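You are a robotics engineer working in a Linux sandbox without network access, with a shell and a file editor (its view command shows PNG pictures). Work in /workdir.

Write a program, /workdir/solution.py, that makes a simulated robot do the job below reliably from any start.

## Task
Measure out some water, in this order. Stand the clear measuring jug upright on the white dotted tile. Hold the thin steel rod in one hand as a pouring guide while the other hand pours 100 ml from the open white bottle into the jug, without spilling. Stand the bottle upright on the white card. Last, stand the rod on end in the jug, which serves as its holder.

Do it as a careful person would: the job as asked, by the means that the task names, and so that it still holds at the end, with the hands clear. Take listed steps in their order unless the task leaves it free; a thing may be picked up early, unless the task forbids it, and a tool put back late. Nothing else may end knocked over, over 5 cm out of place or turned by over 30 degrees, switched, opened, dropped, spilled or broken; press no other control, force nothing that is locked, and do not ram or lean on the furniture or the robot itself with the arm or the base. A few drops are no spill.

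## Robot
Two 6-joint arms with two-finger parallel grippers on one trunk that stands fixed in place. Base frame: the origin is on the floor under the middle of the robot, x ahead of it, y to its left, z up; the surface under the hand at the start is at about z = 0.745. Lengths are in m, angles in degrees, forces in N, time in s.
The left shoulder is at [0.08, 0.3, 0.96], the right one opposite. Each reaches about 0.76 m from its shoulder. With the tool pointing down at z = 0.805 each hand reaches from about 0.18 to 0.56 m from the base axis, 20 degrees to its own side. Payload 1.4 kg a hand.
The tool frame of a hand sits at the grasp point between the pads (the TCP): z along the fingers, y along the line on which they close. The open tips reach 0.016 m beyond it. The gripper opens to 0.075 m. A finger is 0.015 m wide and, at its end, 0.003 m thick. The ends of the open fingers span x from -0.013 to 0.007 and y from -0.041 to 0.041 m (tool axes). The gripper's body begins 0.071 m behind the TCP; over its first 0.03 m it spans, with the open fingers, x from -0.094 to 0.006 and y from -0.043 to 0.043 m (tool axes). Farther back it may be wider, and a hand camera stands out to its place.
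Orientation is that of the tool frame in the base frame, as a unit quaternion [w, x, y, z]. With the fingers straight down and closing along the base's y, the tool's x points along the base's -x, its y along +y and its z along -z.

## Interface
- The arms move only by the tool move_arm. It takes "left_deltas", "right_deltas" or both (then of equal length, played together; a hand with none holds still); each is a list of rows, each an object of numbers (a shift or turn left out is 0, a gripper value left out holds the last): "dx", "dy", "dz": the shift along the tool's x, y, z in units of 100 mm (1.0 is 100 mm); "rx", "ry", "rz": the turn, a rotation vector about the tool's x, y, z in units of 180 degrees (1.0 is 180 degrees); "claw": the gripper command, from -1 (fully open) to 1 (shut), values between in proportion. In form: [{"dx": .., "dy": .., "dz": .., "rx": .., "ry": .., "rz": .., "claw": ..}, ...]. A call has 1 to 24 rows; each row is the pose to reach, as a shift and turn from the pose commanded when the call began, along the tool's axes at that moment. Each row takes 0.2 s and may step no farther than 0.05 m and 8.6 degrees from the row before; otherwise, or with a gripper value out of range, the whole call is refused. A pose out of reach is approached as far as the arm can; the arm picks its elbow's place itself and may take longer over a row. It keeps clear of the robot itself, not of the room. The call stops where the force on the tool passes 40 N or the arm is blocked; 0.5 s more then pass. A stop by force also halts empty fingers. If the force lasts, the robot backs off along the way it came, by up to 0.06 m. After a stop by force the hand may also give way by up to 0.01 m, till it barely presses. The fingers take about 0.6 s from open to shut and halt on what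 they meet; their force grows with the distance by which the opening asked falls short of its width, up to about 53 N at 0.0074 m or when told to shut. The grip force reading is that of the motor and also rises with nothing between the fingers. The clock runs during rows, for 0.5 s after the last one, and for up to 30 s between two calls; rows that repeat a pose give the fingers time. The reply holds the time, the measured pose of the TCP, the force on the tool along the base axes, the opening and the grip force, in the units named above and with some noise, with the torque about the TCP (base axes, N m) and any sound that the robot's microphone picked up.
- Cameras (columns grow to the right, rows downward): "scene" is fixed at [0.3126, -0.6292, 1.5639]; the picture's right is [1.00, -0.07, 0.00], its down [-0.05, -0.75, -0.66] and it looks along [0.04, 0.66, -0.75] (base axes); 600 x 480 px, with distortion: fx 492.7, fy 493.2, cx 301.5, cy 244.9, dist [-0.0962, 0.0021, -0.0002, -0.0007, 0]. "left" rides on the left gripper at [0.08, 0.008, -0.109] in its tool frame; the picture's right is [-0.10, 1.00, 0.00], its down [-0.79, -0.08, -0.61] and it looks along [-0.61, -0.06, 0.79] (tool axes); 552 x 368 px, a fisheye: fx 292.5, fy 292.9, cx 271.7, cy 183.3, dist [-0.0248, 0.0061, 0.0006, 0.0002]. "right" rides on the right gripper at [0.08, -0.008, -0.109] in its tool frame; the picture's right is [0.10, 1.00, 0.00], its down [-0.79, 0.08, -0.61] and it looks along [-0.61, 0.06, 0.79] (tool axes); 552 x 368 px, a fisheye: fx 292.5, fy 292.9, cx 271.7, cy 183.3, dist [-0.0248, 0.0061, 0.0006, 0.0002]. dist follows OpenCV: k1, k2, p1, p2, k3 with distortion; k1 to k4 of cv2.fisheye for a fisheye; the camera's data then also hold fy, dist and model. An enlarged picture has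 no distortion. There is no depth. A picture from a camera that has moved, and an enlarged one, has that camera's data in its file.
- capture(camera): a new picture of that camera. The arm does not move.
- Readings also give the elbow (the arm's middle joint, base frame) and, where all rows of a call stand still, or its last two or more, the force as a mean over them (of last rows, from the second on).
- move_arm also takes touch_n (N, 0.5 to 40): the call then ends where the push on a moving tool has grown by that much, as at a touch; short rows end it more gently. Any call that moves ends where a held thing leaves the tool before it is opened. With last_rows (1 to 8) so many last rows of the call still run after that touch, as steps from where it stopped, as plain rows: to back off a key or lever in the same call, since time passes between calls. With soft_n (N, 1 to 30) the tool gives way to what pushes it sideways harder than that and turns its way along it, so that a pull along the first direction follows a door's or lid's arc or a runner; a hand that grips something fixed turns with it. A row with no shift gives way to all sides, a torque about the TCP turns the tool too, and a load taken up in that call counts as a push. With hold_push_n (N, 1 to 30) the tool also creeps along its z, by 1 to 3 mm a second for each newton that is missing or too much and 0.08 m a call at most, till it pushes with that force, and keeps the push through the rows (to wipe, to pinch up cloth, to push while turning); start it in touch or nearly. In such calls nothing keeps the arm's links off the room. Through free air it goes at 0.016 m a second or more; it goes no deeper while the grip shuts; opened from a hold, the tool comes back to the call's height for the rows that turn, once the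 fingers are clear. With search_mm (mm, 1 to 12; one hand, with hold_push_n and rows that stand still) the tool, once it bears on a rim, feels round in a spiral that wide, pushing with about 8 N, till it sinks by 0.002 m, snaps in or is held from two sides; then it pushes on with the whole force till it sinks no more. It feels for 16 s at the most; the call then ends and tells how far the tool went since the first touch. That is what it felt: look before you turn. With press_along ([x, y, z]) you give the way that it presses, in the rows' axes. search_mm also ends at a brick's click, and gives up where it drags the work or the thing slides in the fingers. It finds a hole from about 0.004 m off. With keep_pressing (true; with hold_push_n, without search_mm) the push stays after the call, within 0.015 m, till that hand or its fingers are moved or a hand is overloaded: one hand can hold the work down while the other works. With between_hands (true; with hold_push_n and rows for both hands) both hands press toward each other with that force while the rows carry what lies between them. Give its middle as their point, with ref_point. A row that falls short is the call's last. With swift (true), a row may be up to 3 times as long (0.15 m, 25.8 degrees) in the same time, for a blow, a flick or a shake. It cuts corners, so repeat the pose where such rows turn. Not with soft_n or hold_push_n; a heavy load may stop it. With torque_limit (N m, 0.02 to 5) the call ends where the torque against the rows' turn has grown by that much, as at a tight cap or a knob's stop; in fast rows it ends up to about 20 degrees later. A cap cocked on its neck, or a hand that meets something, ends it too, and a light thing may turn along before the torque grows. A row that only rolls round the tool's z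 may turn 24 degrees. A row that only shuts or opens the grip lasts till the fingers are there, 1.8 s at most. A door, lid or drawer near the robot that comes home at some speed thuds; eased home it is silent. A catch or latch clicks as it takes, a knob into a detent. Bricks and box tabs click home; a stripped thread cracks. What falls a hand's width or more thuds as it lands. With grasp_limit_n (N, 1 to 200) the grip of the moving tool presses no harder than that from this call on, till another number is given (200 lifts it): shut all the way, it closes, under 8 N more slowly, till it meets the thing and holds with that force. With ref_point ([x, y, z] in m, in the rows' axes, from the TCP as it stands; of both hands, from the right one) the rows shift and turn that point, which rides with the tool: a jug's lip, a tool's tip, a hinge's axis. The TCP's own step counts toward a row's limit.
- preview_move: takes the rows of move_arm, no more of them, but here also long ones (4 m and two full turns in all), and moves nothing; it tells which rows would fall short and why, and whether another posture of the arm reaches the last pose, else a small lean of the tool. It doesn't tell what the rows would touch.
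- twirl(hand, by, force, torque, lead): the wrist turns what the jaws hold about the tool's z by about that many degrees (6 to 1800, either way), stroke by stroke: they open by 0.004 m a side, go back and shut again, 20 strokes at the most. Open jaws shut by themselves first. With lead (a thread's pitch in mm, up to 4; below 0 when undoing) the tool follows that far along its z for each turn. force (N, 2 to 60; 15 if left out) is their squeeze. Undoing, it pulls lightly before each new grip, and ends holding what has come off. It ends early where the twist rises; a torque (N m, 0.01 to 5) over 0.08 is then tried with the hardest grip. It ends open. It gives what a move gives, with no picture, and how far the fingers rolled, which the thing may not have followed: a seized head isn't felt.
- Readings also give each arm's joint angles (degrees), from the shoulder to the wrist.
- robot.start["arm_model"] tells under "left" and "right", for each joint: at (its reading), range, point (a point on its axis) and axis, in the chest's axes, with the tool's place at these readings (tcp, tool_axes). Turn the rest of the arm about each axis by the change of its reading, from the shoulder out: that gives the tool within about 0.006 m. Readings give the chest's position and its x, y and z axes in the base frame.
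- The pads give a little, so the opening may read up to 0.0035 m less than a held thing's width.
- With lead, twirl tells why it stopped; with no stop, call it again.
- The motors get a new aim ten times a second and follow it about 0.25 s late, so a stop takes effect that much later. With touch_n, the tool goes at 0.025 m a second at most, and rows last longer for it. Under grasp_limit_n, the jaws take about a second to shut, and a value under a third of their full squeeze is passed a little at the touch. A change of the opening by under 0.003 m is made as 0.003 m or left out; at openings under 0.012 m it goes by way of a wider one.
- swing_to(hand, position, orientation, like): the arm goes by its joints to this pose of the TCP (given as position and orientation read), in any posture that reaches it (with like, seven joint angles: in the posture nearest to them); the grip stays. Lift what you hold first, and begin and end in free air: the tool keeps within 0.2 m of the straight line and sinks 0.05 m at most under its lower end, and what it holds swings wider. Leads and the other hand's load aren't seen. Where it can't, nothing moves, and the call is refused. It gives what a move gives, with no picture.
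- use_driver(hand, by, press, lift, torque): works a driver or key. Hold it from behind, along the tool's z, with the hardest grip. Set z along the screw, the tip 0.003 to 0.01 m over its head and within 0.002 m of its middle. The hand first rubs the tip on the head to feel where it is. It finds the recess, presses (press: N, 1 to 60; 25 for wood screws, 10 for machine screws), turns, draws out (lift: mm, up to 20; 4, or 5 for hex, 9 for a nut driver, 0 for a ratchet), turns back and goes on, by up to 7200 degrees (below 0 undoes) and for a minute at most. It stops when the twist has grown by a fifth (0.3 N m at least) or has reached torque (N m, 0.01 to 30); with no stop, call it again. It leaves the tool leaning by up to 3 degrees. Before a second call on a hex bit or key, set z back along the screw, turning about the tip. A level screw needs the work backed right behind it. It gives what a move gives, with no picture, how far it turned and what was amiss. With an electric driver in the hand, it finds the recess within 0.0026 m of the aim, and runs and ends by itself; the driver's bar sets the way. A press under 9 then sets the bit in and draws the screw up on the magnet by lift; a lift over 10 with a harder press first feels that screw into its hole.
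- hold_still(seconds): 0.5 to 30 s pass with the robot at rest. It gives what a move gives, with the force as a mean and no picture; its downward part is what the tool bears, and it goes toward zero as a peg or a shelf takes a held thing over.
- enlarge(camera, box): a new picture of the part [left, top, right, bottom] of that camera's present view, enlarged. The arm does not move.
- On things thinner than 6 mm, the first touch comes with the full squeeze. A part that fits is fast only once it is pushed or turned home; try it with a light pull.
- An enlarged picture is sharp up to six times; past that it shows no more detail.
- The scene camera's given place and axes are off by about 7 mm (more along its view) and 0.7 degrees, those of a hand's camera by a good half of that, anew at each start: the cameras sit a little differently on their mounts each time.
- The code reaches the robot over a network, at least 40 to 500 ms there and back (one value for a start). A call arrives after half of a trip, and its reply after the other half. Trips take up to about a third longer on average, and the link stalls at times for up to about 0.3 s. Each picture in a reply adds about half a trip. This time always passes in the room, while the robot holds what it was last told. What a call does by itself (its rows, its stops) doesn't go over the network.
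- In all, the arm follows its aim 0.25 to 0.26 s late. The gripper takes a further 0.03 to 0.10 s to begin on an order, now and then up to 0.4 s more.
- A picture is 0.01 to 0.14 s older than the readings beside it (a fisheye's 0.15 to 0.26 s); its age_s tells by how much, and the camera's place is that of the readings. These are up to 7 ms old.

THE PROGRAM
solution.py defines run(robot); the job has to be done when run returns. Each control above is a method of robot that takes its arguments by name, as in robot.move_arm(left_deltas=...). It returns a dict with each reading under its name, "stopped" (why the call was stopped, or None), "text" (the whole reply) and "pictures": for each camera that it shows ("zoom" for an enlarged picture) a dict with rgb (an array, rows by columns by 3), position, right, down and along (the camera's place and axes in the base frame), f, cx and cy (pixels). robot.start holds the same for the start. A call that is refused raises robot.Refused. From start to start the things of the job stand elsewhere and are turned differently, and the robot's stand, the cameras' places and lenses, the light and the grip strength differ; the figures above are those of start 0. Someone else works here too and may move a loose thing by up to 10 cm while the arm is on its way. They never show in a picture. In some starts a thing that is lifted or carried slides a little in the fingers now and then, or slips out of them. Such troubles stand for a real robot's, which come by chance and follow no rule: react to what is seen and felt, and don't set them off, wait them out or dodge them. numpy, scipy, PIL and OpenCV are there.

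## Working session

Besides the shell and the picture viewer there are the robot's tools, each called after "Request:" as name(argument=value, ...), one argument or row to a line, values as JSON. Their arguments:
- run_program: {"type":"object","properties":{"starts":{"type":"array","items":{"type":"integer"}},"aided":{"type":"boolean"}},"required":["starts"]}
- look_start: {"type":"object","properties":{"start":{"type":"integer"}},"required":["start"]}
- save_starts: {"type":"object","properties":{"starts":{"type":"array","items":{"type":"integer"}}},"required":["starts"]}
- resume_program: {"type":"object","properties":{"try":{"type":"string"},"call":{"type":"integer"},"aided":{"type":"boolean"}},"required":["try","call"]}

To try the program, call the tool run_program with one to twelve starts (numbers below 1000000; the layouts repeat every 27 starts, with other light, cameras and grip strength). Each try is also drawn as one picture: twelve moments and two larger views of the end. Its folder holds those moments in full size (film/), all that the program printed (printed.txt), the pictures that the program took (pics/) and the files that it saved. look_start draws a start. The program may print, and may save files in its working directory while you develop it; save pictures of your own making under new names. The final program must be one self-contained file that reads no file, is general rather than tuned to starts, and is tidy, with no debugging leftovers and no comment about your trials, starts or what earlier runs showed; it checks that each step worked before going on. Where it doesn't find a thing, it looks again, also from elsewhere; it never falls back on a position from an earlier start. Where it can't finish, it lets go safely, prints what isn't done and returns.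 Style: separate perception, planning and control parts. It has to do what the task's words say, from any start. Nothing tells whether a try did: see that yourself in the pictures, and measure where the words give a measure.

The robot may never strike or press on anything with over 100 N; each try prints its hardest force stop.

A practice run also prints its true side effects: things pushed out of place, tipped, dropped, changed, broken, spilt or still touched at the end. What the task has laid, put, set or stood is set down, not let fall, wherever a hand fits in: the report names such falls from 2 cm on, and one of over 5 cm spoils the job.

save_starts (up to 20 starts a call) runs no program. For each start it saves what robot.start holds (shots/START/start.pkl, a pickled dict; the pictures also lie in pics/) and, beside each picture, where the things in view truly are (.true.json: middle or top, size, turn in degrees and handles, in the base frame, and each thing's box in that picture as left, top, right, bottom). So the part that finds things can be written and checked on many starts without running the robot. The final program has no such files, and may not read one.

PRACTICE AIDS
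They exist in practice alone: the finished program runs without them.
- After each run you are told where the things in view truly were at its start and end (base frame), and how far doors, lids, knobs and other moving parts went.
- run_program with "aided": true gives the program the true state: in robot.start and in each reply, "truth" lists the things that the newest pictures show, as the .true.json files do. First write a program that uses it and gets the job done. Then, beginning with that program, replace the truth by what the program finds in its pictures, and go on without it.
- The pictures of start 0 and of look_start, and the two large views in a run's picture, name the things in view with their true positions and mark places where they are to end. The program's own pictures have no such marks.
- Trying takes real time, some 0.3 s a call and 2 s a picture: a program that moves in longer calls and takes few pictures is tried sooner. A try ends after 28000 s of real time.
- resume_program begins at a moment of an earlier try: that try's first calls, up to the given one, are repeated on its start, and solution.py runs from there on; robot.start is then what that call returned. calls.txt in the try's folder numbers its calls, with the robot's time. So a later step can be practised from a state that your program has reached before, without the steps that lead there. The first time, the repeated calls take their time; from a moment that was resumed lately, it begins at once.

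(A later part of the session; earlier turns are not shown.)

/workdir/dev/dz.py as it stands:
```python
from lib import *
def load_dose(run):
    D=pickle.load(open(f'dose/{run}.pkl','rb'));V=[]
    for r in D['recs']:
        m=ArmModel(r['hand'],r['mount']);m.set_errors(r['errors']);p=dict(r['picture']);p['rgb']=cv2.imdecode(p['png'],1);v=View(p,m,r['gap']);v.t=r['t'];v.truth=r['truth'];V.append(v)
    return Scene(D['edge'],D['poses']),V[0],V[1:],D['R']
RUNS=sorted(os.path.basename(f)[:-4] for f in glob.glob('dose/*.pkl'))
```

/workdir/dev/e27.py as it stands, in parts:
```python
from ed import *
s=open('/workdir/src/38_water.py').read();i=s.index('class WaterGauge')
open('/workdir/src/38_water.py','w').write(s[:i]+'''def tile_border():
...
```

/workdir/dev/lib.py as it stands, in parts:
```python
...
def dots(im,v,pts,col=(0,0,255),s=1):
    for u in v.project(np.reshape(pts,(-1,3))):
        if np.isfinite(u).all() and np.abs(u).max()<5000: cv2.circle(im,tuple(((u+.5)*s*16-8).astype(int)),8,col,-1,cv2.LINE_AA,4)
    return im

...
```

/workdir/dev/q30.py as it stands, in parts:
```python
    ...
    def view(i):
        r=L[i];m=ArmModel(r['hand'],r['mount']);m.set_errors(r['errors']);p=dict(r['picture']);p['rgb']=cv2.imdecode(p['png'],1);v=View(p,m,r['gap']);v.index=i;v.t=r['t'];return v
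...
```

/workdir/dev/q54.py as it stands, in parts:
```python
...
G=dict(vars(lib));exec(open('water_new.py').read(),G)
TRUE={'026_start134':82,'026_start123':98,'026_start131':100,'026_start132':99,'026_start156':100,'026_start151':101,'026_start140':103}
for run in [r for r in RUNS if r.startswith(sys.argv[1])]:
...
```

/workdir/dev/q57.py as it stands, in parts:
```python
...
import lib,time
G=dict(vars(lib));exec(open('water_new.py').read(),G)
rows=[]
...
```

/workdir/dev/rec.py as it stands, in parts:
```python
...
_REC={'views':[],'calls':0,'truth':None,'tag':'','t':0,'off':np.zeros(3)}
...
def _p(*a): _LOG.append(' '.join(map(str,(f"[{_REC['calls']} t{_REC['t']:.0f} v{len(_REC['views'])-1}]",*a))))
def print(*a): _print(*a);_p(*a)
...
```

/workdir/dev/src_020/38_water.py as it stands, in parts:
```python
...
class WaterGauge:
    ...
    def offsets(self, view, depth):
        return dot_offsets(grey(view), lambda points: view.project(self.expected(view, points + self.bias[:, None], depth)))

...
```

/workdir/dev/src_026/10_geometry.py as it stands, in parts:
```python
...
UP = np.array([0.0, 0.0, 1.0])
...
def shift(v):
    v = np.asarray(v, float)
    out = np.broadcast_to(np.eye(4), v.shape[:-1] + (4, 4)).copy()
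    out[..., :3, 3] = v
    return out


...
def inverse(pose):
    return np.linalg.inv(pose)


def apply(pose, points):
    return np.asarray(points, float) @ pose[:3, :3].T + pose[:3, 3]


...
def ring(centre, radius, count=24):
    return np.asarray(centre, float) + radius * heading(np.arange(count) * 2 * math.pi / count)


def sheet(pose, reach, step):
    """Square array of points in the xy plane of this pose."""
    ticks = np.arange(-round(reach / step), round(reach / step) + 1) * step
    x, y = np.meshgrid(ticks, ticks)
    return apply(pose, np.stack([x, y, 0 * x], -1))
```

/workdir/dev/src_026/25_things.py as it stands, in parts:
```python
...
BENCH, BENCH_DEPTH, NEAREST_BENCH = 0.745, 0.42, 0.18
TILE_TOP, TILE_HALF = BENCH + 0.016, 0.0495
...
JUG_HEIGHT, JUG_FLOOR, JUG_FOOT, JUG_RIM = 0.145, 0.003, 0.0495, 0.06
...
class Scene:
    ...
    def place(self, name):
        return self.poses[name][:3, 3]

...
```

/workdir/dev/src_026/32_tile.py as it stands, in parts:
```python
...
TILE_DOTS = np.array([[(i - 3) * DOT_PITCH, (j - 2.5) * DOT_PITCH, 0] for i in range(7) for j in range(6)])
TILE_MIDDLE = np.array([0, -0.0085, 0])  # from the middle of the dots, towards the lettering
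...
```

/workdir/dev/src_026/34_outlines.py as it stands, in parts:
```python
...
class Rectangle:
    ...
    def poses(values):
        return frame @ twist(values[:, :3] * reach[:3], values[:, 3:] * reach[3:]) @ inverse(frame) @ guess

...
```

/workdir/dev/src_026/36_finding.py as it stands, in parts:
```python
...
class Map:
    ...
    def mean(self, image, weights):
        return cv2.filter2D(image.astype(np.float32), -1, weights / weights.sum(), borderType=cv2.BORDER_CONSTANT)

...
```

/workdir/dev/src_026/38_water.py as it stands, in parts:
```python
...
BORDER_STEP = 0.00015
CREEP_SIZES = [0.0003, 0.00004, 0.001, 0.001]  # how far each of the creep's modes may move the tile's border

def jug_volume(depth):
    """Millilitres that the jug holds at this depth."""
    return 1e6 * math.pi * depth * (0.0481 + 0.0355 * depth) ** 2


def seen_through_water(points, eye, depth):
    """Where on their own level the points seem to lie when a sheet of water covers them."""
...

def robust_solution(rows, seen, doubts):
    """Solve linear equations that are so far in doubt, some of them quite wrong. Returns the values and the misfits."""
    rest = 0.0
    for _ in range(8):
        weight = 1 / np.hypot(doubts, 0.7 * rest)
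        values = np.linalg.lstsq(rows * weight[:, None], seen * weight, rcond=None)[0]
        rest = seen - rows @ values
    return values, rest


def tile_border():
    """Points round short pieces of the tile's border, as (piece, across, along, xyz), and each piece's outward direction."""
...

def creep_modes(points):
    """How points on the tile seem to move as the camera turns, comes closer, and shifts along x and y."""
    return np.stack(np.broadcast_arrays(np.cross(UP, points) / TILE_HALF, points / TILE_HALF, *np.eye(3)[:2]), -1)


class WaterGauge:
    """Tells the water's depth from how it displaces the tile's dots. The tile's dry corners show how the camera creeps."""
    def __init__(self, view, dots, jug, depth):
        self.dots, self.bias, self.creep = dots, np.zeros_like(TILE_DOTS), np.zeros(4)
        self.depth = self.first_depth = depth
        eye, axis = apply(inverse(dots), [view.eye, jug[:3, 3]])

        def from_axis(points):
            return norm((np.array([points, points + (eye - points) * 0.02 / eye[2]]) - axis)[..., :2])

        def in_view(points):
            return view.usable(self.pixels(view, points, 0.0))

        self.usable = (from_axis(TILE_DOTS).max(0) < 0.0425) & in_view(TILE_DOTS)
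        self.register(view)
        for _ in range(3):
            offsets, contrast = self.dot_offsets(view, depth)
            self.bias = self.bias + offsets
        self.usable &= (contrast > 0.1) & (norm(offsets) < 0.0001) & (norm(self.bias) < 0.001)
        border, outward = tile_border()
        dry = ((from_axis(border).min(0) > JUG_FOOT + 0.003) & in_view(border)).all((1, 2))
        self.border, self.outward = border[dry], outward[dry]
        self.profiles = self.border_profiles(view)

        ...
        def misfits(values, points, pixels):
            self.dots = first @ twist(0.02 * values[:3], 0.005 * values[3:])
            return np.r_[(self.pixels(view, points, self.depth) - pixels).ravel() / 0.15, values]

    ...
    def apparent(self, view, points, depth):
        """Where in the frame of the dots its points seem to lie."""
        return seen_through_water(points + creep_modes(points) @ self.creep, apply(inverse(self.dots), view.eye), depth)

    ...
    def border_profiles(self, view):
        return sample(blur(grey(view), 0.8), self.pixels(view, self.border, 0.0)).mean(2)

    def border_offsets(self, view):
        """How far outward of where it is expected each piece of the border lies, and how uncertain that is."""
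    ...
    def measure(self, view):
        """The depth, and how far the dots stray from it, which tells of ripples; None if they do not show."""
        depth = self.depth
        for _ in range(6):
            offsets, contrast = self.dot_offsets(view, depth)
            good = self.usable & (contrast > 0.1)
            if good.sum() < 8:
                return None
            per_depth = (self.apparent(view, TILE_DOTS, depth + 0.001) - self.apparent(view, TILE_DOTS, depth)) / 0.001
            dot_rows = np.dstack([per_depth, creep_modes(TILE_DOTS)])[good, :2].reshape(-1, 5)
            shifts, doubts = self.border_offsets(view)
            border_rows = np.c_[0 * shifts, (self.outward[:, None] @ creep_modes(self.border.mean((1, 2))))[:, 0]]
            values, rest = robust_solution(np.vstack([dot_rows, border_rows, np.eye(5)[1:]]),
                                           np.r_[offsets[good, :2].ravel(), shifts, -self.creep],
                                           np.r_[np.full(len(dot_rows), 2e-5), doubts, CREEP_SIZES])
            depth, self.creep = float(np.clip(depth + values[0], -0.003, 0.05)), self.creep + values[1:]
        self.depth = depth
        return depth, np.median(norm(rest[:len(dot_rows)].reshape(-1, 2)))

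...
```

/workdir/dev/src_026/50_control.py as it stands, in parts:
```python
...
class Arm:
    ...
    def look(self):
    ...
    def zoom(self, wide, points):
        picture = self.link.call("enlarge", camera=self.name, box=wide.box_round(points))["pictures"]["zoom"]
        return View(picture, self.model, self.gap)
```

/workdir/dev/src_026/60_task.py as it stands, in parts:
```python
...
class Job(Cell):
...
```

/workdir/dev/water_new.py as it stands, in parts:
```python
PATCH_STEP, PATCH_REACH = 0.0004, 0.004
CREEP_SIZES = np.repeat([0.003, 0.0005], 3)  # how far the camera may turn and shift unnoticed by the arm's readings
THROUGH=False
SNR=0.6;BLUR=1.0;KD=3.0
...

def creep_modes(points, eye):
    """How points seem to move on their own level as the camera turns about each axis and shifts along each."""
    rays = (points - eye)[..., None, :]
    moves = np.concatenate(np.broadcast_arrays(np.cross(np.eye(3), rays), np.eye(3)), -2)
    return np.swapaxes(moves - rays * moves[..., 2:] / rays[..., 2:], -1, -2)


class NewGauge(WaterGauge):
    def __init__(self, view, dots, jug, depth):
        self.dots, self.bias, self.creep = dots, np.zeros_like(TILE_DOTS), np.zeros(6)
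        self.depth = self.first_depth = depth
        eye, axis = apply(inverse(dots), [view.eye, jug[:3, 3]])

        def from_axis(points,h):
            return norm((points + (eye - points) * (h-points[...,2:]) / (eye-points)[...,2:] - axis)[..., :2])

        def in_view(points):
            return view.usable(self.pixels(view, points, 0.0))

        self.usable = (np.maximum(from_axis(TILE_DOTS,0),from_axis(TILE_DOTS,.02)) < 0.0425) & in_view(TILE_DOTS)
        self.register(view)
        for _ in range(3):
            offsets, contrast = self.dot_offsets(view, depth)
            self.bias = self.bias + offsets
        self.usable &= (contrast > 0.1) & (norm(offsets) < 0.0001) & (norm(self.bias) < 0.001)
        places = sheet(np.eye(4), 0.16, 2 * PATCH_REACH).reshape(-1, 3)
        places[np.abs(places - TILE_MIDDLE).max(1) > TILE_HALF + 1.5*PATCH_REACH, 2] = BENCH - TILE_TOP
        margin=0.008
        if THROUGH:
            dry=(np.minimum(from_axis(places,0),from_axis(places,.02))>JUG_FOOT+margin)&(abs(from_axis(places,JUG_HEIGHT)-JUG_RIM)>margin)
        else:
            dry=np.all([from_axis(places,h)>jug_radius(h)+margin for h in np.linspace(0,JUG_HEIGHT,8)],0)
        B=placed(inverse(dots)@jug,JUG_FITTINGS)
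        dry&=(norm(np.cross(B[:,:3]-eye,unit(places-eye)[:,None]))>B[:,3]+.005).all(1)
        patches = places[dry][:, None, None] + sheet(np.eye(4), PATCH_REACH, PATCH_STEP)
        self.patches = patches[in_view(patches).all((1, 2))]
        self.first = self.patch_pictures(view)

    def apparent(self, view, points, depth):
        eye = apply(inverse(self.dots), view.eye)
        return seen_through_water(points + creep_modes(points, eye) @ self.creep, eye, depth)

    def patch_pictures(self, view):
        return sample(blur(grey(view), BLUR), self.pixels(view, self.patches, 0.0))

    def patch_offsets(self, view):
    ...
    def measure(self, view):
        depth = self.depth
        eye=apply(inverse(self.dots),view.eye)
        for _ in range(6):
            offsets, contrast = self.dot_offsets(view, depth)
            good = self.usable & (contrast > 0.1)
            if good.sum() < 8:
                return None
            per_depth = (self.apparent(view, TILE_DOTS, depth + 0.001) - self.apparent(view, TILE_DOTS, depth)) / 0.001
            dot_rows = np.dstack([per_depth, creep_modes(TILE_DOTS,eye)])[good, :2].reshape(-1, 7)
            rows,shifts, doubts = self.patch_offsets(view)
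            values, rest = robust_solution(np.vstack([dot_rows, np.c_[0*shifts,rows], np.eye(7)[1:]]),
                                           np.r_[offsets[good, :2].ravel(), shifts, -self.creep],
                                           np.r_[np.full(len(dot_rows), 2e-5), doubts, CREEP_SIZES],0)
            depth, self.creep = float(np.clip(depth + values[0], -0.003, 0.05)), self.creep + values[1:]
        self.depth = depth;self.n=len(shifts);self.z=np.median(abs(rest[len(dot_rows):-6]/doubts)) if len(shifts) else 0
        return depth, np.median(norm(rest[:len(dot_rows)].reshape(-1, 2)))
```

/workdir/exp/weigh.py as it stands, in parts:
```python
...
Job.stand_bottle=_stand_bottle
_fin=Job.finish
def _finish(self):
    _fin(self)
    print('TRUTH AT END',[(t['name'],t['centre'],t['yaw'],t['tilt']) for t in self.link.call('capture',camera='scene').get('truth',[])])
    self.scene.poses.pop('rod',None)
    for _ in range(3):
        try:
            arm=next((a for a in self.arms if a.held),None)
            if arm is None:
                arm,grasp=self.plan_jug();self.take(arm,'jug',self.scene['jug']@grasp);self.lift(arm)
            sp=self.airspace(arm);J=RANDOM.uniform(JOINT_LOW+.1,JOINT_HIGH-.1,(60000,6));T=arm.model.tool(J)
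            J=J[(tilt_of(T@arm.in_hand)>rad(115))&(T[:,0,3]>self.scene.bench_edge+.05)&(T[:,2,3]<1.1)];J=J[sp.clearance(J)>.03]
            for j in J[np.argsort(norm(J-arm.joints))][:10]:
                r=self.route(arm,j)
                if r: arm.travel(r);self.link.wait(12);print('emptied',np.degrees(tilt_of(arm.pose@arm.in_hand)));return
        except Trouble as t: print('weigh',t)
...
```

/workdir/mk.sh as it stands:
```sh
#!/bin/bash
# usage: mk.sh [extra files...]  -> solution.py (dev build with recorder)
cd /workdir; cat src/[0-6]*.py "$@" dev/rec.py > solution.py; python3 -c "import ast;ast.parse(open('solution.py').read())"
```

View /workdir/dev/a.png

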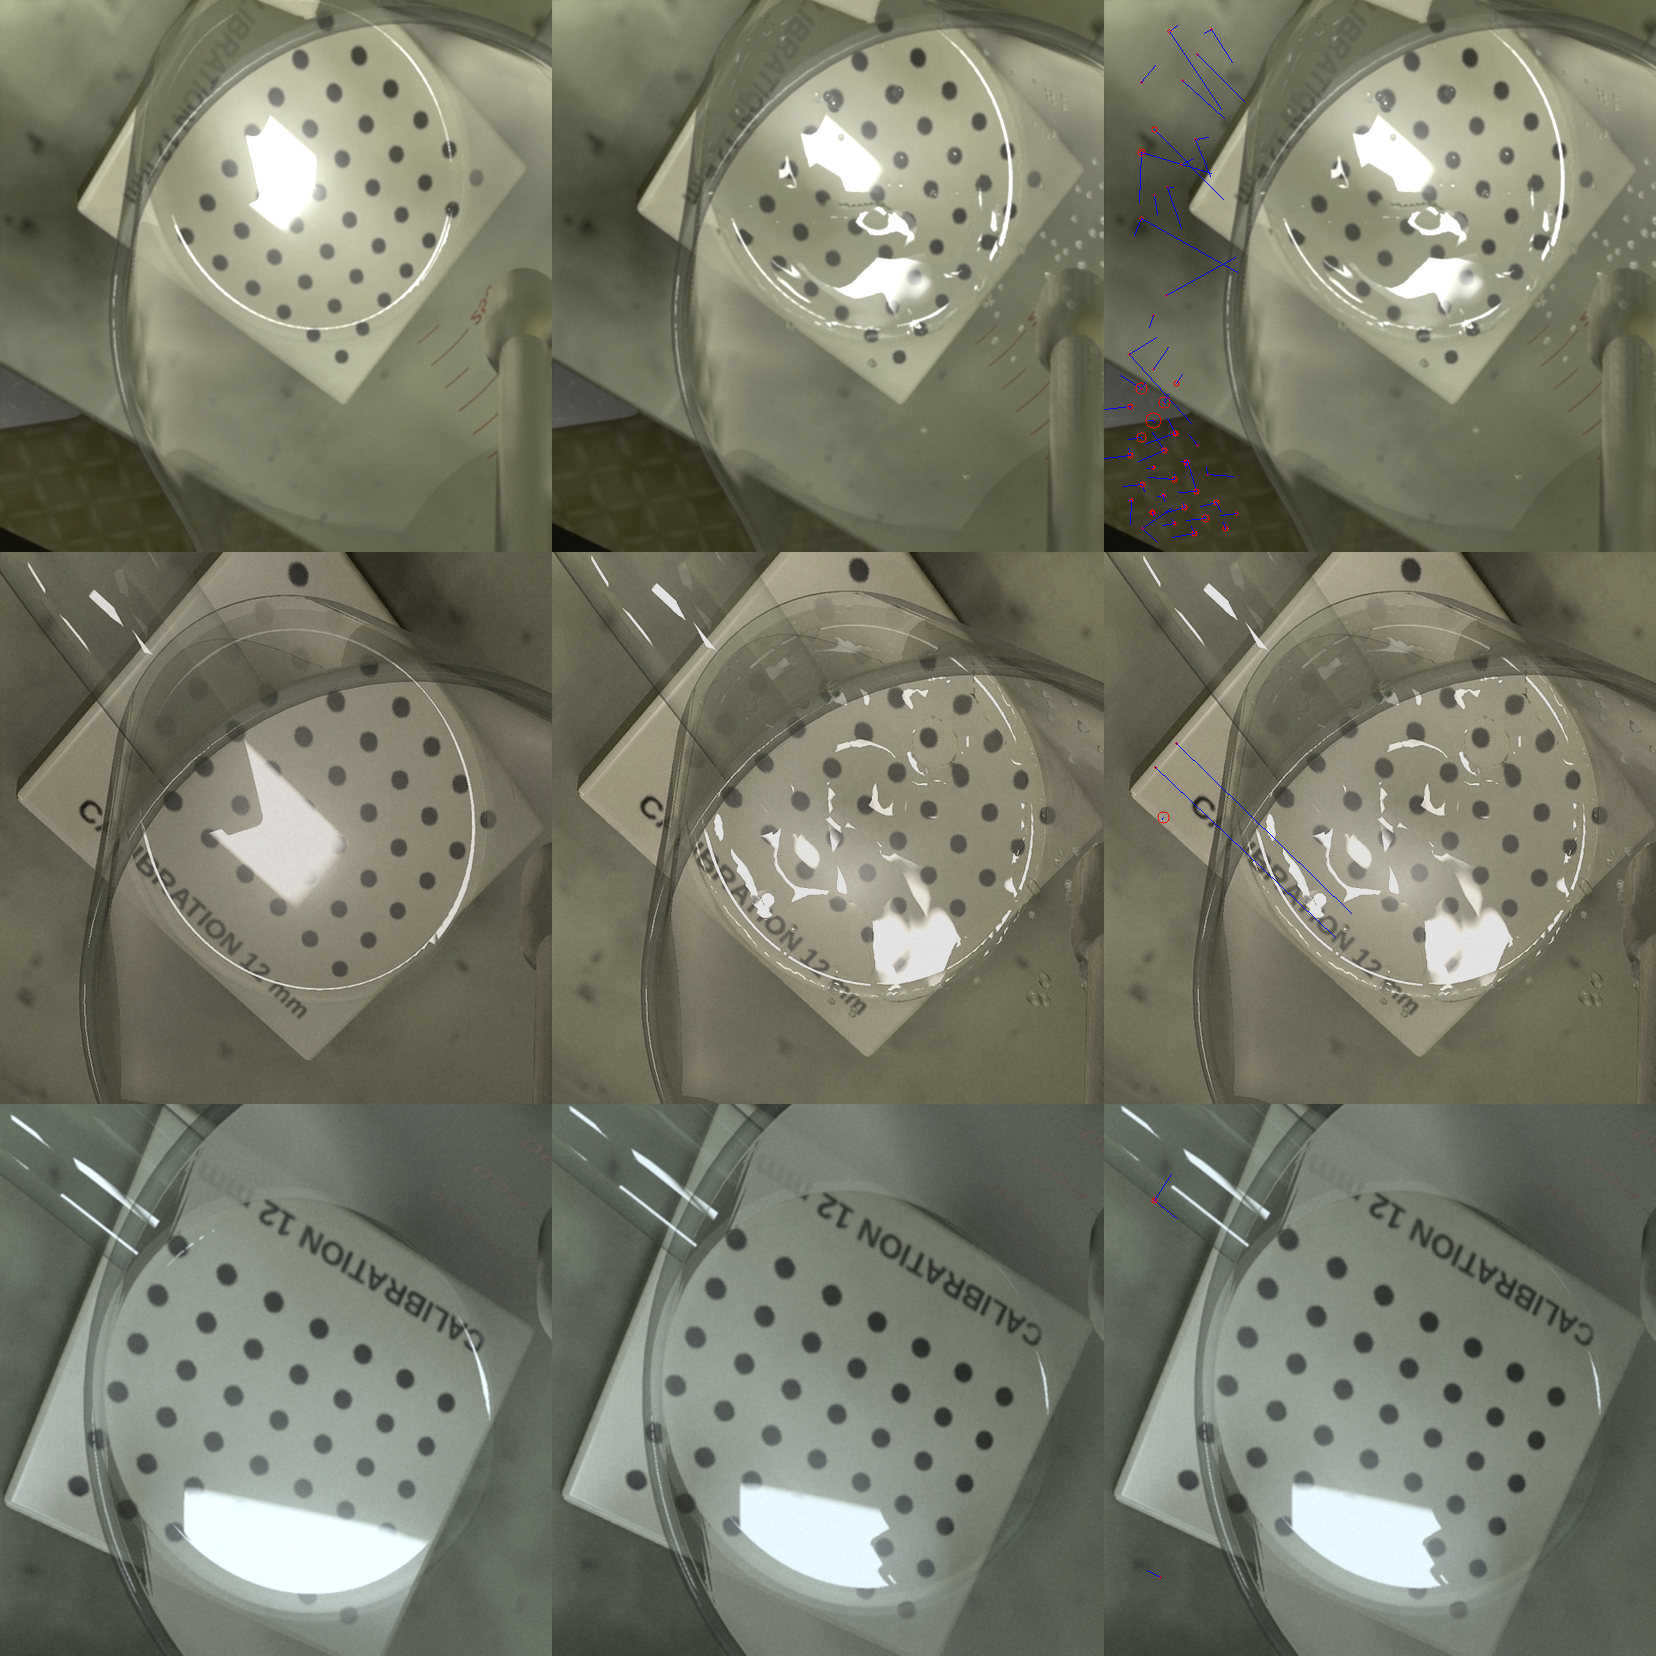

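```bash
cd /workdir/dev; export OMP_NUM_THREADS=1 OPENBLAS_NUM_THREADS=1; python - <<'E'
s=open('water_new.py').read()
s=s.replace("def __init__(self, view, dots, jug, depth):","def __init__(self, view, dots, jug, depth, edge):")
s=s.replace("        patches = places[dry]","        x=apply(dots,places)[:,0];dry&=(x>edge+.015)&(x<edge+BENCH_DEPTH-.015)&(apply(dots,places)[:,1]>BENCH_END(edge))\n        patches = places[dry]")
s=s.replace("        self.first = self.patch_pictures(view)","""        self.first = self.patch_pictures(view)
        border, outward = tile_border()
        dry = ((np.minimum(from_axis(border,0),from_axis(border,.02)) > JUG_FOOT + 0.003) & in_view(border)&(abs(from_axis(border,JUG_HEIGHT)-JUG_RIM)>RIM)).all((1, 2))
        self.border, self.outward = border[dry], outward[dry]
        self.profiles = self.border_profiles(view)""")
s=s.replace("            rows,shifts, doubts = self.patch_offsets(view)\n","""            parts=[]
            if PATCHES and len(self.patches): parts.append(self.patch_offsets(view))
            if BORDER: parts.append(((self.outward[:, None] @ creep_modes(self.border.mean((1, 2)),eye))[:, 0],*self.border_offsets(view)))
            rows,shifts,doubts=[np.concatenate(x) for x in zip(*parts)]
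""")
s=s.replace("THROUGH=False","THROUGH=False;PATCHES=True;BORDER=True;RIM=-1;BENCH_END=lambda e:-1")
open('water_new.py','w').write(s)
E
cat > q56.py <<'E'
from dz import *
import lib,time
G=dict(vars(lib));exec(open('water_new.py').read(),G)
TRUE={'026_start134':82,'026_start123':98,'026_start131':100,'026_start132':99,'026_start156':100,'026_start151':101,'026_start140':103}
D=[]
for run in RUNS:
    if run.startswith('014'): continue
    sc,wide,V,R=load_dose(run);ml=jug_volume(R[:,0])
    wet=next(k for k in range(len(R)) if (ml[k]>7 and run!='026_start134') or ml[k]>10 or R[k,1]>3e-5)
    dry=max(wet-2,1)
    ks=[dry//2,dry-1,dry]+([dry+(len(R)-dry)//2,len(R)-2,len(R)-1] if run in TRUE else [])
    D.append((run,sc,V[0],[V[k+1] for k in ks],ml[ks]))
def report(tag,E):
    d=np.array([e[1:3] for e in E]);w=[round(np.mean(e[-2:])-TRUE[x[0]],1) for e,x in zip(E,D) if x[0] in TRUE]
    print(tag,'dry rms',np.sqrt(np.nanmean(d**2)).round(2),'mean',np.nanmean(d).round(1),'max',np.nanmax(abs(d)).round(1),D[np.nanmax(abs(d),1).argmax()][0],'wet',w,flush=True)
report('old',[d[4] for d in D])
base={k:G[k] for k in ('THROUGH','SNR','BLUR','KD','FLOOR','PATCH_STEP','PATCH_REACH','CREEP_SIZES','PATCHES','BORDER','RIM')}
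for cfg in eval(sys.argv[1]):
    G.update(base);G.update(cfg);E=[];F=[];t=time.time()
    if 'T' in cfg: G['CREEP_SIZES']=np.r_[[.003]*3,cfg['T']]
    for run,sc,v0,vs,ml in D:
        g=G['NewGauge'](v0,sc.dots(),sc['jug'],0.0,sc.bench_edge);e=[g.measure(v) for v in vs];E.append([jug_volume(x[0]) if x else np.nan for x in e]);F.append(g.creep)
    report(cfg,E);print('    creep rms',(np.sqrt(np.mean(np.square(F),0))*1e3).round(2))
E
(python q56.py "[dict(PATCHES=False),dict(PATCHES=False,RIM=.004),dict(PATCHES=False,RIM=.004,T=[2e-4]*3),dict(PATCHES=False,RIM=.004,T=[1e-4]*3),dict(PATCHES=False,RIM=.004,T=[3e-5]*3),dict(PATCHES=False,T=[1e-4]*3)]" > o1.txt &  python q56.py "[dict(RIM=.004),dict(RIM=.004,T=[2e-4]*3),dict(RIM=.004,T=[1e-4]*3),dict(RIM=.004,T=[2e-4]*3,THROUGH=True)]" > o2.txt; wait); cat o1.txt o2.txt
```

```text
old dry rms 1.69 mean -0.5 max 4.5 019_start30 wet [np.float64(0.2), np.float64(1.3), np.float64(0.5), np.float64(16.1), np.float64(-4.4), np.float64(-1.3), np.float64(0.6)]
{'PATCHES': False} dry rms 2.09 mean -0.6 max 6.3 019_start30 wet [np.float64(-0.4), np.float64(2.4), np.float64(0.7), np.float64(15.6), np.float64(-5.2), np.float64(-0.4), np.float64(0.1)]
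    creep rms [0.57 0.71 0.91 0.25 0.26 0.18]
{'PATCHES': False, 'RIM': 0.004} dry rms 2.45 mean -0.5 max 10.8 020_start45 wet [np.float64(-0.4), np.float64(2.2), np.float64(0.7), np.float64(16.2), np.float64(-5.2), np.float64(-0.4), np.float64(-0.0)]
    creep rms [0.56 0.67 0.91 0.23 0.25 0.19]
{'PATCHES': False, 'RIM': 0.004, 'T': [0.0002, 0.0002, 0.0002]} dry rms 2.13 mean -0.5 max 9.0 020_start45 wet [np.float64(-0.6), np.float64(2.0), np.float64(0.6), np.float64(1.8), np.float64(-4.0), np.float64(-0.6), np.float64(2.2)]
    creep rms [0.57 0.64 0.93 0.12 0.12 0.15]
{'PATCHES': False, 'RIM': 0.004, 'T': [0.0001, 0.0001, 0.0001]} dry rms 1.94 mean -0.2 max 5.4 026_start131 wet [np.float64(-0.6), np.float64(2.6), np.float64(0.4), np.float64(-3.7), np.float64(-4.0), np.float64(-1.2), np.float64(7.9)]
    creep rms [0.7  0.72 0.95 0.06 0.05 0.11]
{'PATCHES': False, 'RIM': 0.004, 'T': [3e-05, 3e-05, 3e-05]} dry rms 2.6 mean 0.2 max 8.4 026_start131 wet [np.float64(0.4), np.float64(2.9), np.float64(-0.5), np.float64(-5.6), np.float64(-8.4), np.float64(-2.8), np.float64(9.3)]
    creep rms [0.78 0.79 0.97 0.01 0.01 0.03]
{'PATCHES': False, 'T': [0.0001, 0.0001, 0.0001]} dry rms 1.64 mean -0.3 max 3.4 019_start30 wet [np.float64(-0.5), np.float64(1.6), np.float64(0.4), np.float64(-4.3), np.float64(-4.2), np.float64(-1.2), np.float64(7.2)]
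    creep rms [0.7  0.71 0.95 0.06 0.05 0.12]
old dry rms 1.69 mean -0.5 max 4.5 019_start30 wet [np.float64(0.2), np.float64(1.3), np.float64(0.5), np.float64(16.1), np.float64(-4.4), np.float64(-1.3), np.float64(0.6)]
{'RIM': 0.004} dry rms 2.51 mean -0.5 max 12.6 020_start45 wet [np.float64(-0.2), np.float64(2.1), np.float64(0.8), np.float64(6.7), np.float64(-4.1), np.float64(-0.6), np.float64(0.0)]
    creep rms [0.56 0.6  0.89 0.24 0.24 0.17]
{'RIM': 0.004, 'T': [0.0002, 0.0002, 0.0002]} dry rms 2.17 mean -0.5 max 9.5 020_start45 wet [np.float64(-0.4), np.float64(1.8), np.float64(0.6), np.float64(2.2), np.float64(-3.6), np.float64(-0.7), np.float64(0.6)]
    creep rms [0.54 0.59 0.92 0.14 0.15 0.16]
{'RIM': 0.004, 'T': [0.0001, 0.0001, 0.0001]} dry rms 1.89 mean -0.3 max 5.8 026_start131 wet [np.float64(-0.5), np.float64(2.2), np.float64(0.5), np.float64(-2.1), np.float64(-3.8), np.float64(-1.3), np.float64(1.7)]
    creep rms [0.65 0.69 0.95 0.07 0.08 0.13]
{'RIM': 0.004, 'T': [0.0002, 0.0002, 0.0002], 'THROUGH': True} dry rms 2.14 mean -0.2 max 9.7 020_start45 wet [np.float64(0.2), np.float64(3.0), np.float64(0.6), np.float64(3.4), np.float64(-3.7), np.float64(-0.5), np.float64(0.4)]
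    creep rms [0.67 0.74 0.94 0.19 0.19 0.18]
```

```bash
cd /workdir/dev; export OMP_NUM_THREADS=1 OPENBLAS_NUM_THREADS=1; python - <<'E'
s=open('water_new.py').read()
s=s.replace("places = sheet(np.eye(4), 0.16, 2 * PATCH_REACH).reshape(-1, 3)","places = sheet(shift(TILE_MIDDLE), 0.16, TILE_HALF/NP).reshape(-1, 3)")
s=s.replace("TILE_HALF + 1.5*PATCH_REACH","TILE_HALF + .001")
s=s.replace("(abs(from_axis(places,JUG_HEIGHT)-JUG_RIM)>margin)","(abs(from_axis(places,JUG_HEIGHT)-JUG_RIM)>RIM)").replace("margin=0.008","margin=PATCH_REACH+.003")
s=s.replace("THROUGH=False;","THROUGH=False;NP=6;")
open('water_new.py','w').write(s)
E
sed -i "s/'BORDER','RIM')/'BORDER','RIM','NP')/; s/w=\[round(np.mean(e\[-2:\])-TRUE\[x\[0\]\],1)/w=[round(float(np.mean(e[-2:])-TRUE[x[0]]),1)/; s/G.update(base);/G.update(base);G['CREEP_SIZES']=np.r_[[.003]*3,1.2e-4,1.2e-4,1.7e-4];/" q56.py
(python q56.py "[dict(),dict(BORDER=False,THROUGH=True,SNR=.3,BLUR=1.5),dict(BORDER=False,THROUGH=True,SNR=.3,BLUR=1.5,RIM=.005),dict(BORDER=False,THROUGH=True,SNR=.5,BLUR=1.5,RIM=.003,PATCH_REACH=.003,PATCH_STEP=.0003,NP=8)]" > o1.txt &  python q56.py "[dict(PATCHES=False),dict(BORDER=False,THROUGH=True,SNR=.6,BLUR=1.0),dict(BORDER=False,THROUGH=True,SNR=.6,BLUR=1.0,RIM=.005),dict(BORDER=False,THROUGH=True,SNR=.3,BLUR=1.0,RIM=.005,FLOOR=1e-5)]" > o2.txt; wait); cat o1.txt o2.txt | grep -v creep
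```

```text
old dry rms 1.69 mean -0.5 max 4.5 019_start30 wet [0.2, 1.3, 0.5, 16.1, -4.4, -1.3, 0.6]
{} dry rms 1.66 mean -0.4 max 3.9 019_start30 wet [-0.3, 1.8, 0.5, 3.1, -3.6, -0.7, 1.2]
{'BORDER': False, 'THROUGH': True, 'SNR': 0.3, 'BLUR': 1.5} dry rms 2.15 mean -0.5 max 6.0 025_start111 wet [0.9, 2.1, -0.8, 3.4, -7.8, 0.4, -0.4]
{'BORDER': False, 'THROUGH': True, 'SNR': 0.3, 'BLUR': 1.5, 'RIM': 0.005} dry rms 2.1 mean -0.2 max 6.3 025_start111 wet [1.5, 2.8, -0.7, 3.4, -6.8, -0.1, -0.5]
{'BORDER': False, 'THROUGH': True, 'SNR': 0.5, 'BLUR': 1.5, 'RIM': 0.003, 'PATCH_REACH': 0.003, 'PATCH_STEP': 0.0003, 'NP': 8} dry rms 2.2 mean -0.3 max 6.0 026_start140 wet [2.8, 4.9, 0.4, 2.6, -8.2, -0.5, -0.9]
old dry rms 1.69 mean -0.5 max 4.5 019_start30 wet [0.2, 1.3, 0.5, 16.1, -4.4, -1.3, 0.6]
{'PATCHES': False} dry rms 1.71 mean -0.4 max 4.1 019_start30 wet [-0.6, 1.3, 0.5, -1.5, -3.7, -0.8, 3.2]
{'BORDER': False, 'THROUGH': True, 'SNR': 0.6, 'BLUR': 1.0} dry rms 2.11 mean -0.4 max 5.4 025_start111 wet [1.4, 2.1, -0.7, 3.1, -6.2, -0.3, -0.4]
{'BORDER': False, 'THROUGH': True, 'SNR': 0.6, 'BLUR': 1.0, 'RIM': 0.005} dry rms 2.05 mean -0.2 max 5.5 025_start111 wet [2.1, 2.2, -0.7, 3.1, -5.8, -0.4, -0.3]
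{'BORDER': False, 'THROUGH': True, 'SNR': 0.3, 'BLUR': 1.0, 'RIM': 0.005, 'FLOOR': 1e-05} dry rms 2.03 mean -0.2 max 5.6 025_start111 wet [2.0, 2.1, -0.6, 3.0, -5.7, -0.2, -0.5]
```

```bash
cd /workdir/dev; cat ed.py; python - <<'E'
p='/workdir/src/38_water.py';s=open(p).read()
def sub(a,b):
    global s
    assert s.count(a)==1,a;s=s.replace(a,b)
sub("CREEP_SIZES = [0.0003, 0.00004, 0.001, 0.001]  # how far each of the creep's modes may move the tile's border",
    "CREEP_SIZES = [0.003, 0.003, 0.003, 0.00012, 0.00012, 0.00017]  # turns and shifts that the arm's readings may miss")
sub('''def robust_solution(rows, seen, doubts):
    """Solve linear equations that are so far in doubt, some of them quite wrong. Returns the values and the misfits."""
    rest = 0.0
    for _ in range(8):
        weight = 1 / np.hypot(doubts, 0.7 * rest)
        values = np.linalg.lstsq(rows * weight[:, None], seen * weight, rcond=None)[0]
''','''def robust_solution(rows, seen, doubts, guess, leeway):
    """Solve doubtful linear equations, some of them quite wrong, for values near a guess. Also returns the misfits."""
    rest = 0.0
    for _ in range(8):
        weight = 1 / np.hypot(doubts, 0.7 * rest)
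        weighted = np.vstack([rows * weight[:, None], np.diag(1 / leeway)])
        values = np.linalg.lstsq(weighted, np.r_[seen * weight, guess / leeway], rcond=None)[0]
''')
sub('''def creep_modes(points):
    """How points on the tile seem to move as the camera turns, comes closer, and shifts along x and y."""
    return np.stack(np.broadcast_arrays(np.cross(UP, points) / TILE_HALF, points / TILE_HALF, *np.eye(3)[:2]), -1)
''','''def creep_modes(points, eye):
    """How points seem to move on their own level as the camera turns about each axis, and shifts along each."""
    rays = (points - eye)[..., None, :]
    moves = np.concatenate(np.broadcast_arrays(np.cross(np.eye(3), rays), np.eye(3)), -2)
    return np.swapaxes(moves - rays * moves[..., 2:] / rays[..., 2:], -1, -2)
''')
sub("np.zeros_like(TILE_DOTS), np.zeros(4)","np.zeros_like(TILE_DOTS), np.zeros(6)")
sub("        return seen_through_water(points + creep_modes(points) @ self.creep, apply(inverse(self.dots), view.eye), depth)",
    "        eye = apply(inverse(self.dots), view.eye)\n        return seen_through_water(points + creep_modes(points, eye) @ self.creep, eye, depth)")
sub("        depth = self.depth\n        for _ in range(6):","        depth, eye = self.depth, apply(inverse(self.dots), view.eye)\n        border_rows = (self.outward[:, None] @ creep_modes(self.border.mean((1, 2)), eye))[:, 0]\n        for _ in range(6):")
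sub("creep_modes(TILE_DOTS)])[good, :2].reshape(-1, 5)","creep_modes(TILE_DOTS, eye)])[good, :2].reshape(-1, 7)")
sub('''            border_rows = np.c_[0 * shifts, (self.outward[:, None] @ creep_modes(self.border.mean((1, 2))))[:, 0]]
            values, rest = robust_solution(np.vstack([dot_rows, border_rows, np.eye(5)[1:]]),
                                           np.r_[offsets[good, :2].ravel(), shifts, -self.creep],
                                           np.r_[np.full(len(dot_rows), 2e-5), doubts, CREEP_SIZES])
''','''            values, rest = robust_solution(np.vstack([dot_rows, np.c_[0 * shifts, border_rows]]),
                                           np.r_[offsets[good, :2].ravel(), shifts],
                                           np.r_[np.full(len(dot_rows), 2e-5), doubts],
                                           np.r_[0, -self.creep], np.r_[1, CREEP_SIZES])
''')
open(p,'w').write(s)
p='/workdir/exp/weigh.py';s=open(p).read()
s='''# ---- dev: wider zooms before/after the pour, and emptying the jug at the end to learn the true amount
_WZ=[]
def _wide_zooms(job,tag):
    wide=job.left.look()
    for r in (0.072,0.11,0.11,0.16):
        job.left.zoom(wide,ring(job.scene.place('tile'),r));_WZ.append((tag,r,len(_REC['views'])-1))
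    _pickle.dump(_WZ,open('wide.pkl','wb'))
_wg=WaterGauge.__init__
def _wginit(self,*a): _wg(self,*a);_wide_zooms(_REC['job'],'empty')
WaterGauge.__init__=_wginit
_dose=Job.dose
def _wdose(self,pour): _dose(self,pour);_wide_zooms(self,'full')
Job.dose=_wdose
'''+s[s.index('_fin=Job.finish'):]
s=s.replace("    self.scene.poses.pop('rod',None)\n","    self.scene.poses.pop('rod',None);_p('weigh')\n")
open(p,'w').write(s)
E
cat > q58.py <<'E'
from dz import *
for run in [r for r in RUNS if r>='019']:
    sc,wide,V,R=load_dose(run)
    g=WaterGauge(V[0],sc.dots(),sc['jug'],0.0);Q=[g.measure(v) for v in V[1:-3:4]+V[-3:]];ml=[jug_volume(q[0]) for q in Q[-3:] if q]
    print(run[1:3]+run[9:],f'{jug_volume(np.nanmedian(R[-3:,0])):.0f}>{np.median(ml):.0f}({np.std(ml):.1f})',end='  ',flush=True)
E
export OMP_NUM_THREADS=1 OPENBLAS_NUM_THREADS=1; python q58.py; for s in 123 131 132 156 150 151 140; do echo; echo == $s; grep -E "Trouble|stop|no route|sound|shift" ../runs/026_start$s/log.txt | cut -c1-200; done
```

```text
def sub(f,a,b,n=1):
    p='/workdir/src/'+f if not f.startswith('/') else f;s=open(p).read();assert s.count(a)>=1,(f,a);assert n!=1 or s.count(a)==1,(f,a,s.count(a));open(p,'w').write(s.replace(a,b))
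def between(f,a,b,new):
    p='/workdir/src/'+f if not f.startswith('/') else f;s=open(p).read();i=s.index(a);j=s.index(b,i);open(p,'w').write(s[:i]+new+s[j:])
1930 101>101(0.2)  1932 94>95(0.7)  1938 108>107(0.1)  2029 106>106(0.2)  2034 96>97(0.5)  2036 99>99(0.0)  2039 105>105(0.4)  2041 107>106(0.2)  2045 106>109(1.3)  2048 99>101(0.2)  2344 102>103(1.3)  2359 101>102(1.0)  2364 101>98(0.0)  2367 102>102(0.1)  2370 101>102(0.3)  2373 102>101(0.2)  2374 102>105(0.2)  2376 99>100(0.6)  25108 102>102(0.2)  25109 96>95(0.4)  25111 101>101(0.6)  25112 101>101(0.0)  25114 96>97(0.1)  25116 98>98(0.3)  25119 103>102(0.1)  25123 99>96(0.1)  25131 98>99(0.1)  25132 101>100(0.7)  25133 99>98(0.3)  26123 98>97(0.2)  26131 102>102(0.4)  26132 99>99(0.1)  26134 93>81(0.8)  26140 99>99(0.1)  26150 100>99(0.5)  26151 99>100(0.8)  26156 101>104(0.4)  
== 123
[113 t165 v58]   no route left 33 12 0.035 [0.062 0.024]
[163 t246 v76] rod shift True
[519 t848 v178]   no route left 99 10 0.035 [0.04  0.034]
[519 t848 v178]   no route left 99 9 0.035 [0.04  0.034]
[521 t868 v178]   [sound] 521 ['heard: thud, thud']

== 131
[104 t183 v55]   no route left 33 12 0.035 [0.071 0.018]
[118 t209 v56]   [stop] move_arm: stopped in row 6 (left hand): the held thing left the tool; the commanded pose is now the measured one [([-40.0, 9.0, 126.0, -8.0, 37.0, -32.0], 'jug'), ([-5.0, -13.0
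[118 t209 v56] Trouble in standing the jug on the tile: move_arm: stopped in row 6 (left hand): the held thing left the tool; the commanded pose is now the measured one.
[165 t288 v74]   no route right 33 10 0.035 [0.033 0.032]
[165 t288 v74]   no route right 33 10 0.02 [0.033 0.032]
[165 t288 v74]   no route right 33 10 0.008 [0.033 0.032]
[227 t410 v93]   no route right 33 11 0.035 [0.06  0.037]
[231 t426 v95]   no route right 33 11 0.035 [0.043 0.059]
[529 t996 v177]   [sound] 529 ['heard: thud']

== 132
[157 t273 v71] rod shift True
[198 t347 v77]   no route left 51 12 0.035 [0.025 0.053]
[222 t405 v90]   no route right 33 11 0.035 [0.041 0.013]
[453 t822 v156]   no route right 33 11 0.035 [0.038 0.056]
[508 t933 v166]   no route left 99 10 0.035 [ 0.045 -0.043]
[508 t933 v166]   no route left 99 9 0.035 [0.045 0.072]

== 156
[101 t176 v54]   no route right 33 12 0.035 [0.052 0.015]
[590 t1077 v210]   [sound] 590 ['heard: thud']

== 150
[150 t202 v73]   no route left 33 12 0.035 [0.053 0.024]
[221 t312 v97] rod shift True
[310 t454 v124]   no route right 33 11 0.035 [0.035 0.013]
[614 t986 v206]   no route left 99 10 0.035 [0.035 0.067]
[614 t986 v206]   no route left 99 9 0.035 [0.035 0.067]
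[614 t986 v206]   no route left 99 10 0.02 [0.035 0.067]
[614 t986 v206]   no route left 99 9 0.02 [0.035 0.067]
[614 t986 v206]   no route left 99 10 0.008 [0.035 0.067]
[614 t986 v206]   no route left 99 9 0.008 [0.035 0.067]

== 151
[171 t316 v82] rod shift True
[547 t1053 v193]   no route left 99 10 0.035 [-0.001  0.075]
[547 t1053 v193]   no route left 99 9 0.035 [-0.001  0.075]
[547 t1053 v193]   no route left 99 10 0.02 [-0.001  0.075]
[547 t1053 v193]   no route left 99 9 0.02 [-0.001  0.075]

== 140
[99 t178 v53]   no route right 33 12 0.035 [0.052 0.012]
[156 t280 v71] rod shift True
[209 t379 v82]   no route right 33 11 0.035 [0.058 0.035]
[223 t414 v90]   no route right 33 11 0.035 [0.033 0.013]
[424 t779 v141]   no route right 33 11 0.035 [0.059 0.036]
[427 t785 v143]   no route right 33 11 0.035 [0.033 0.053]
[436 t800 v149]   no route right 33 11 0.035 [0.043 0.058]
[511 t941 v169]   no route left 99 10 0.035 [0.043 0.031]
[511 t941 v169]   no route left 99 9 0.035 [0.043 0.031]
```

```bash
cd /workdir; ./mk.sh exp/weigh.py
```

```text
(no output)
```

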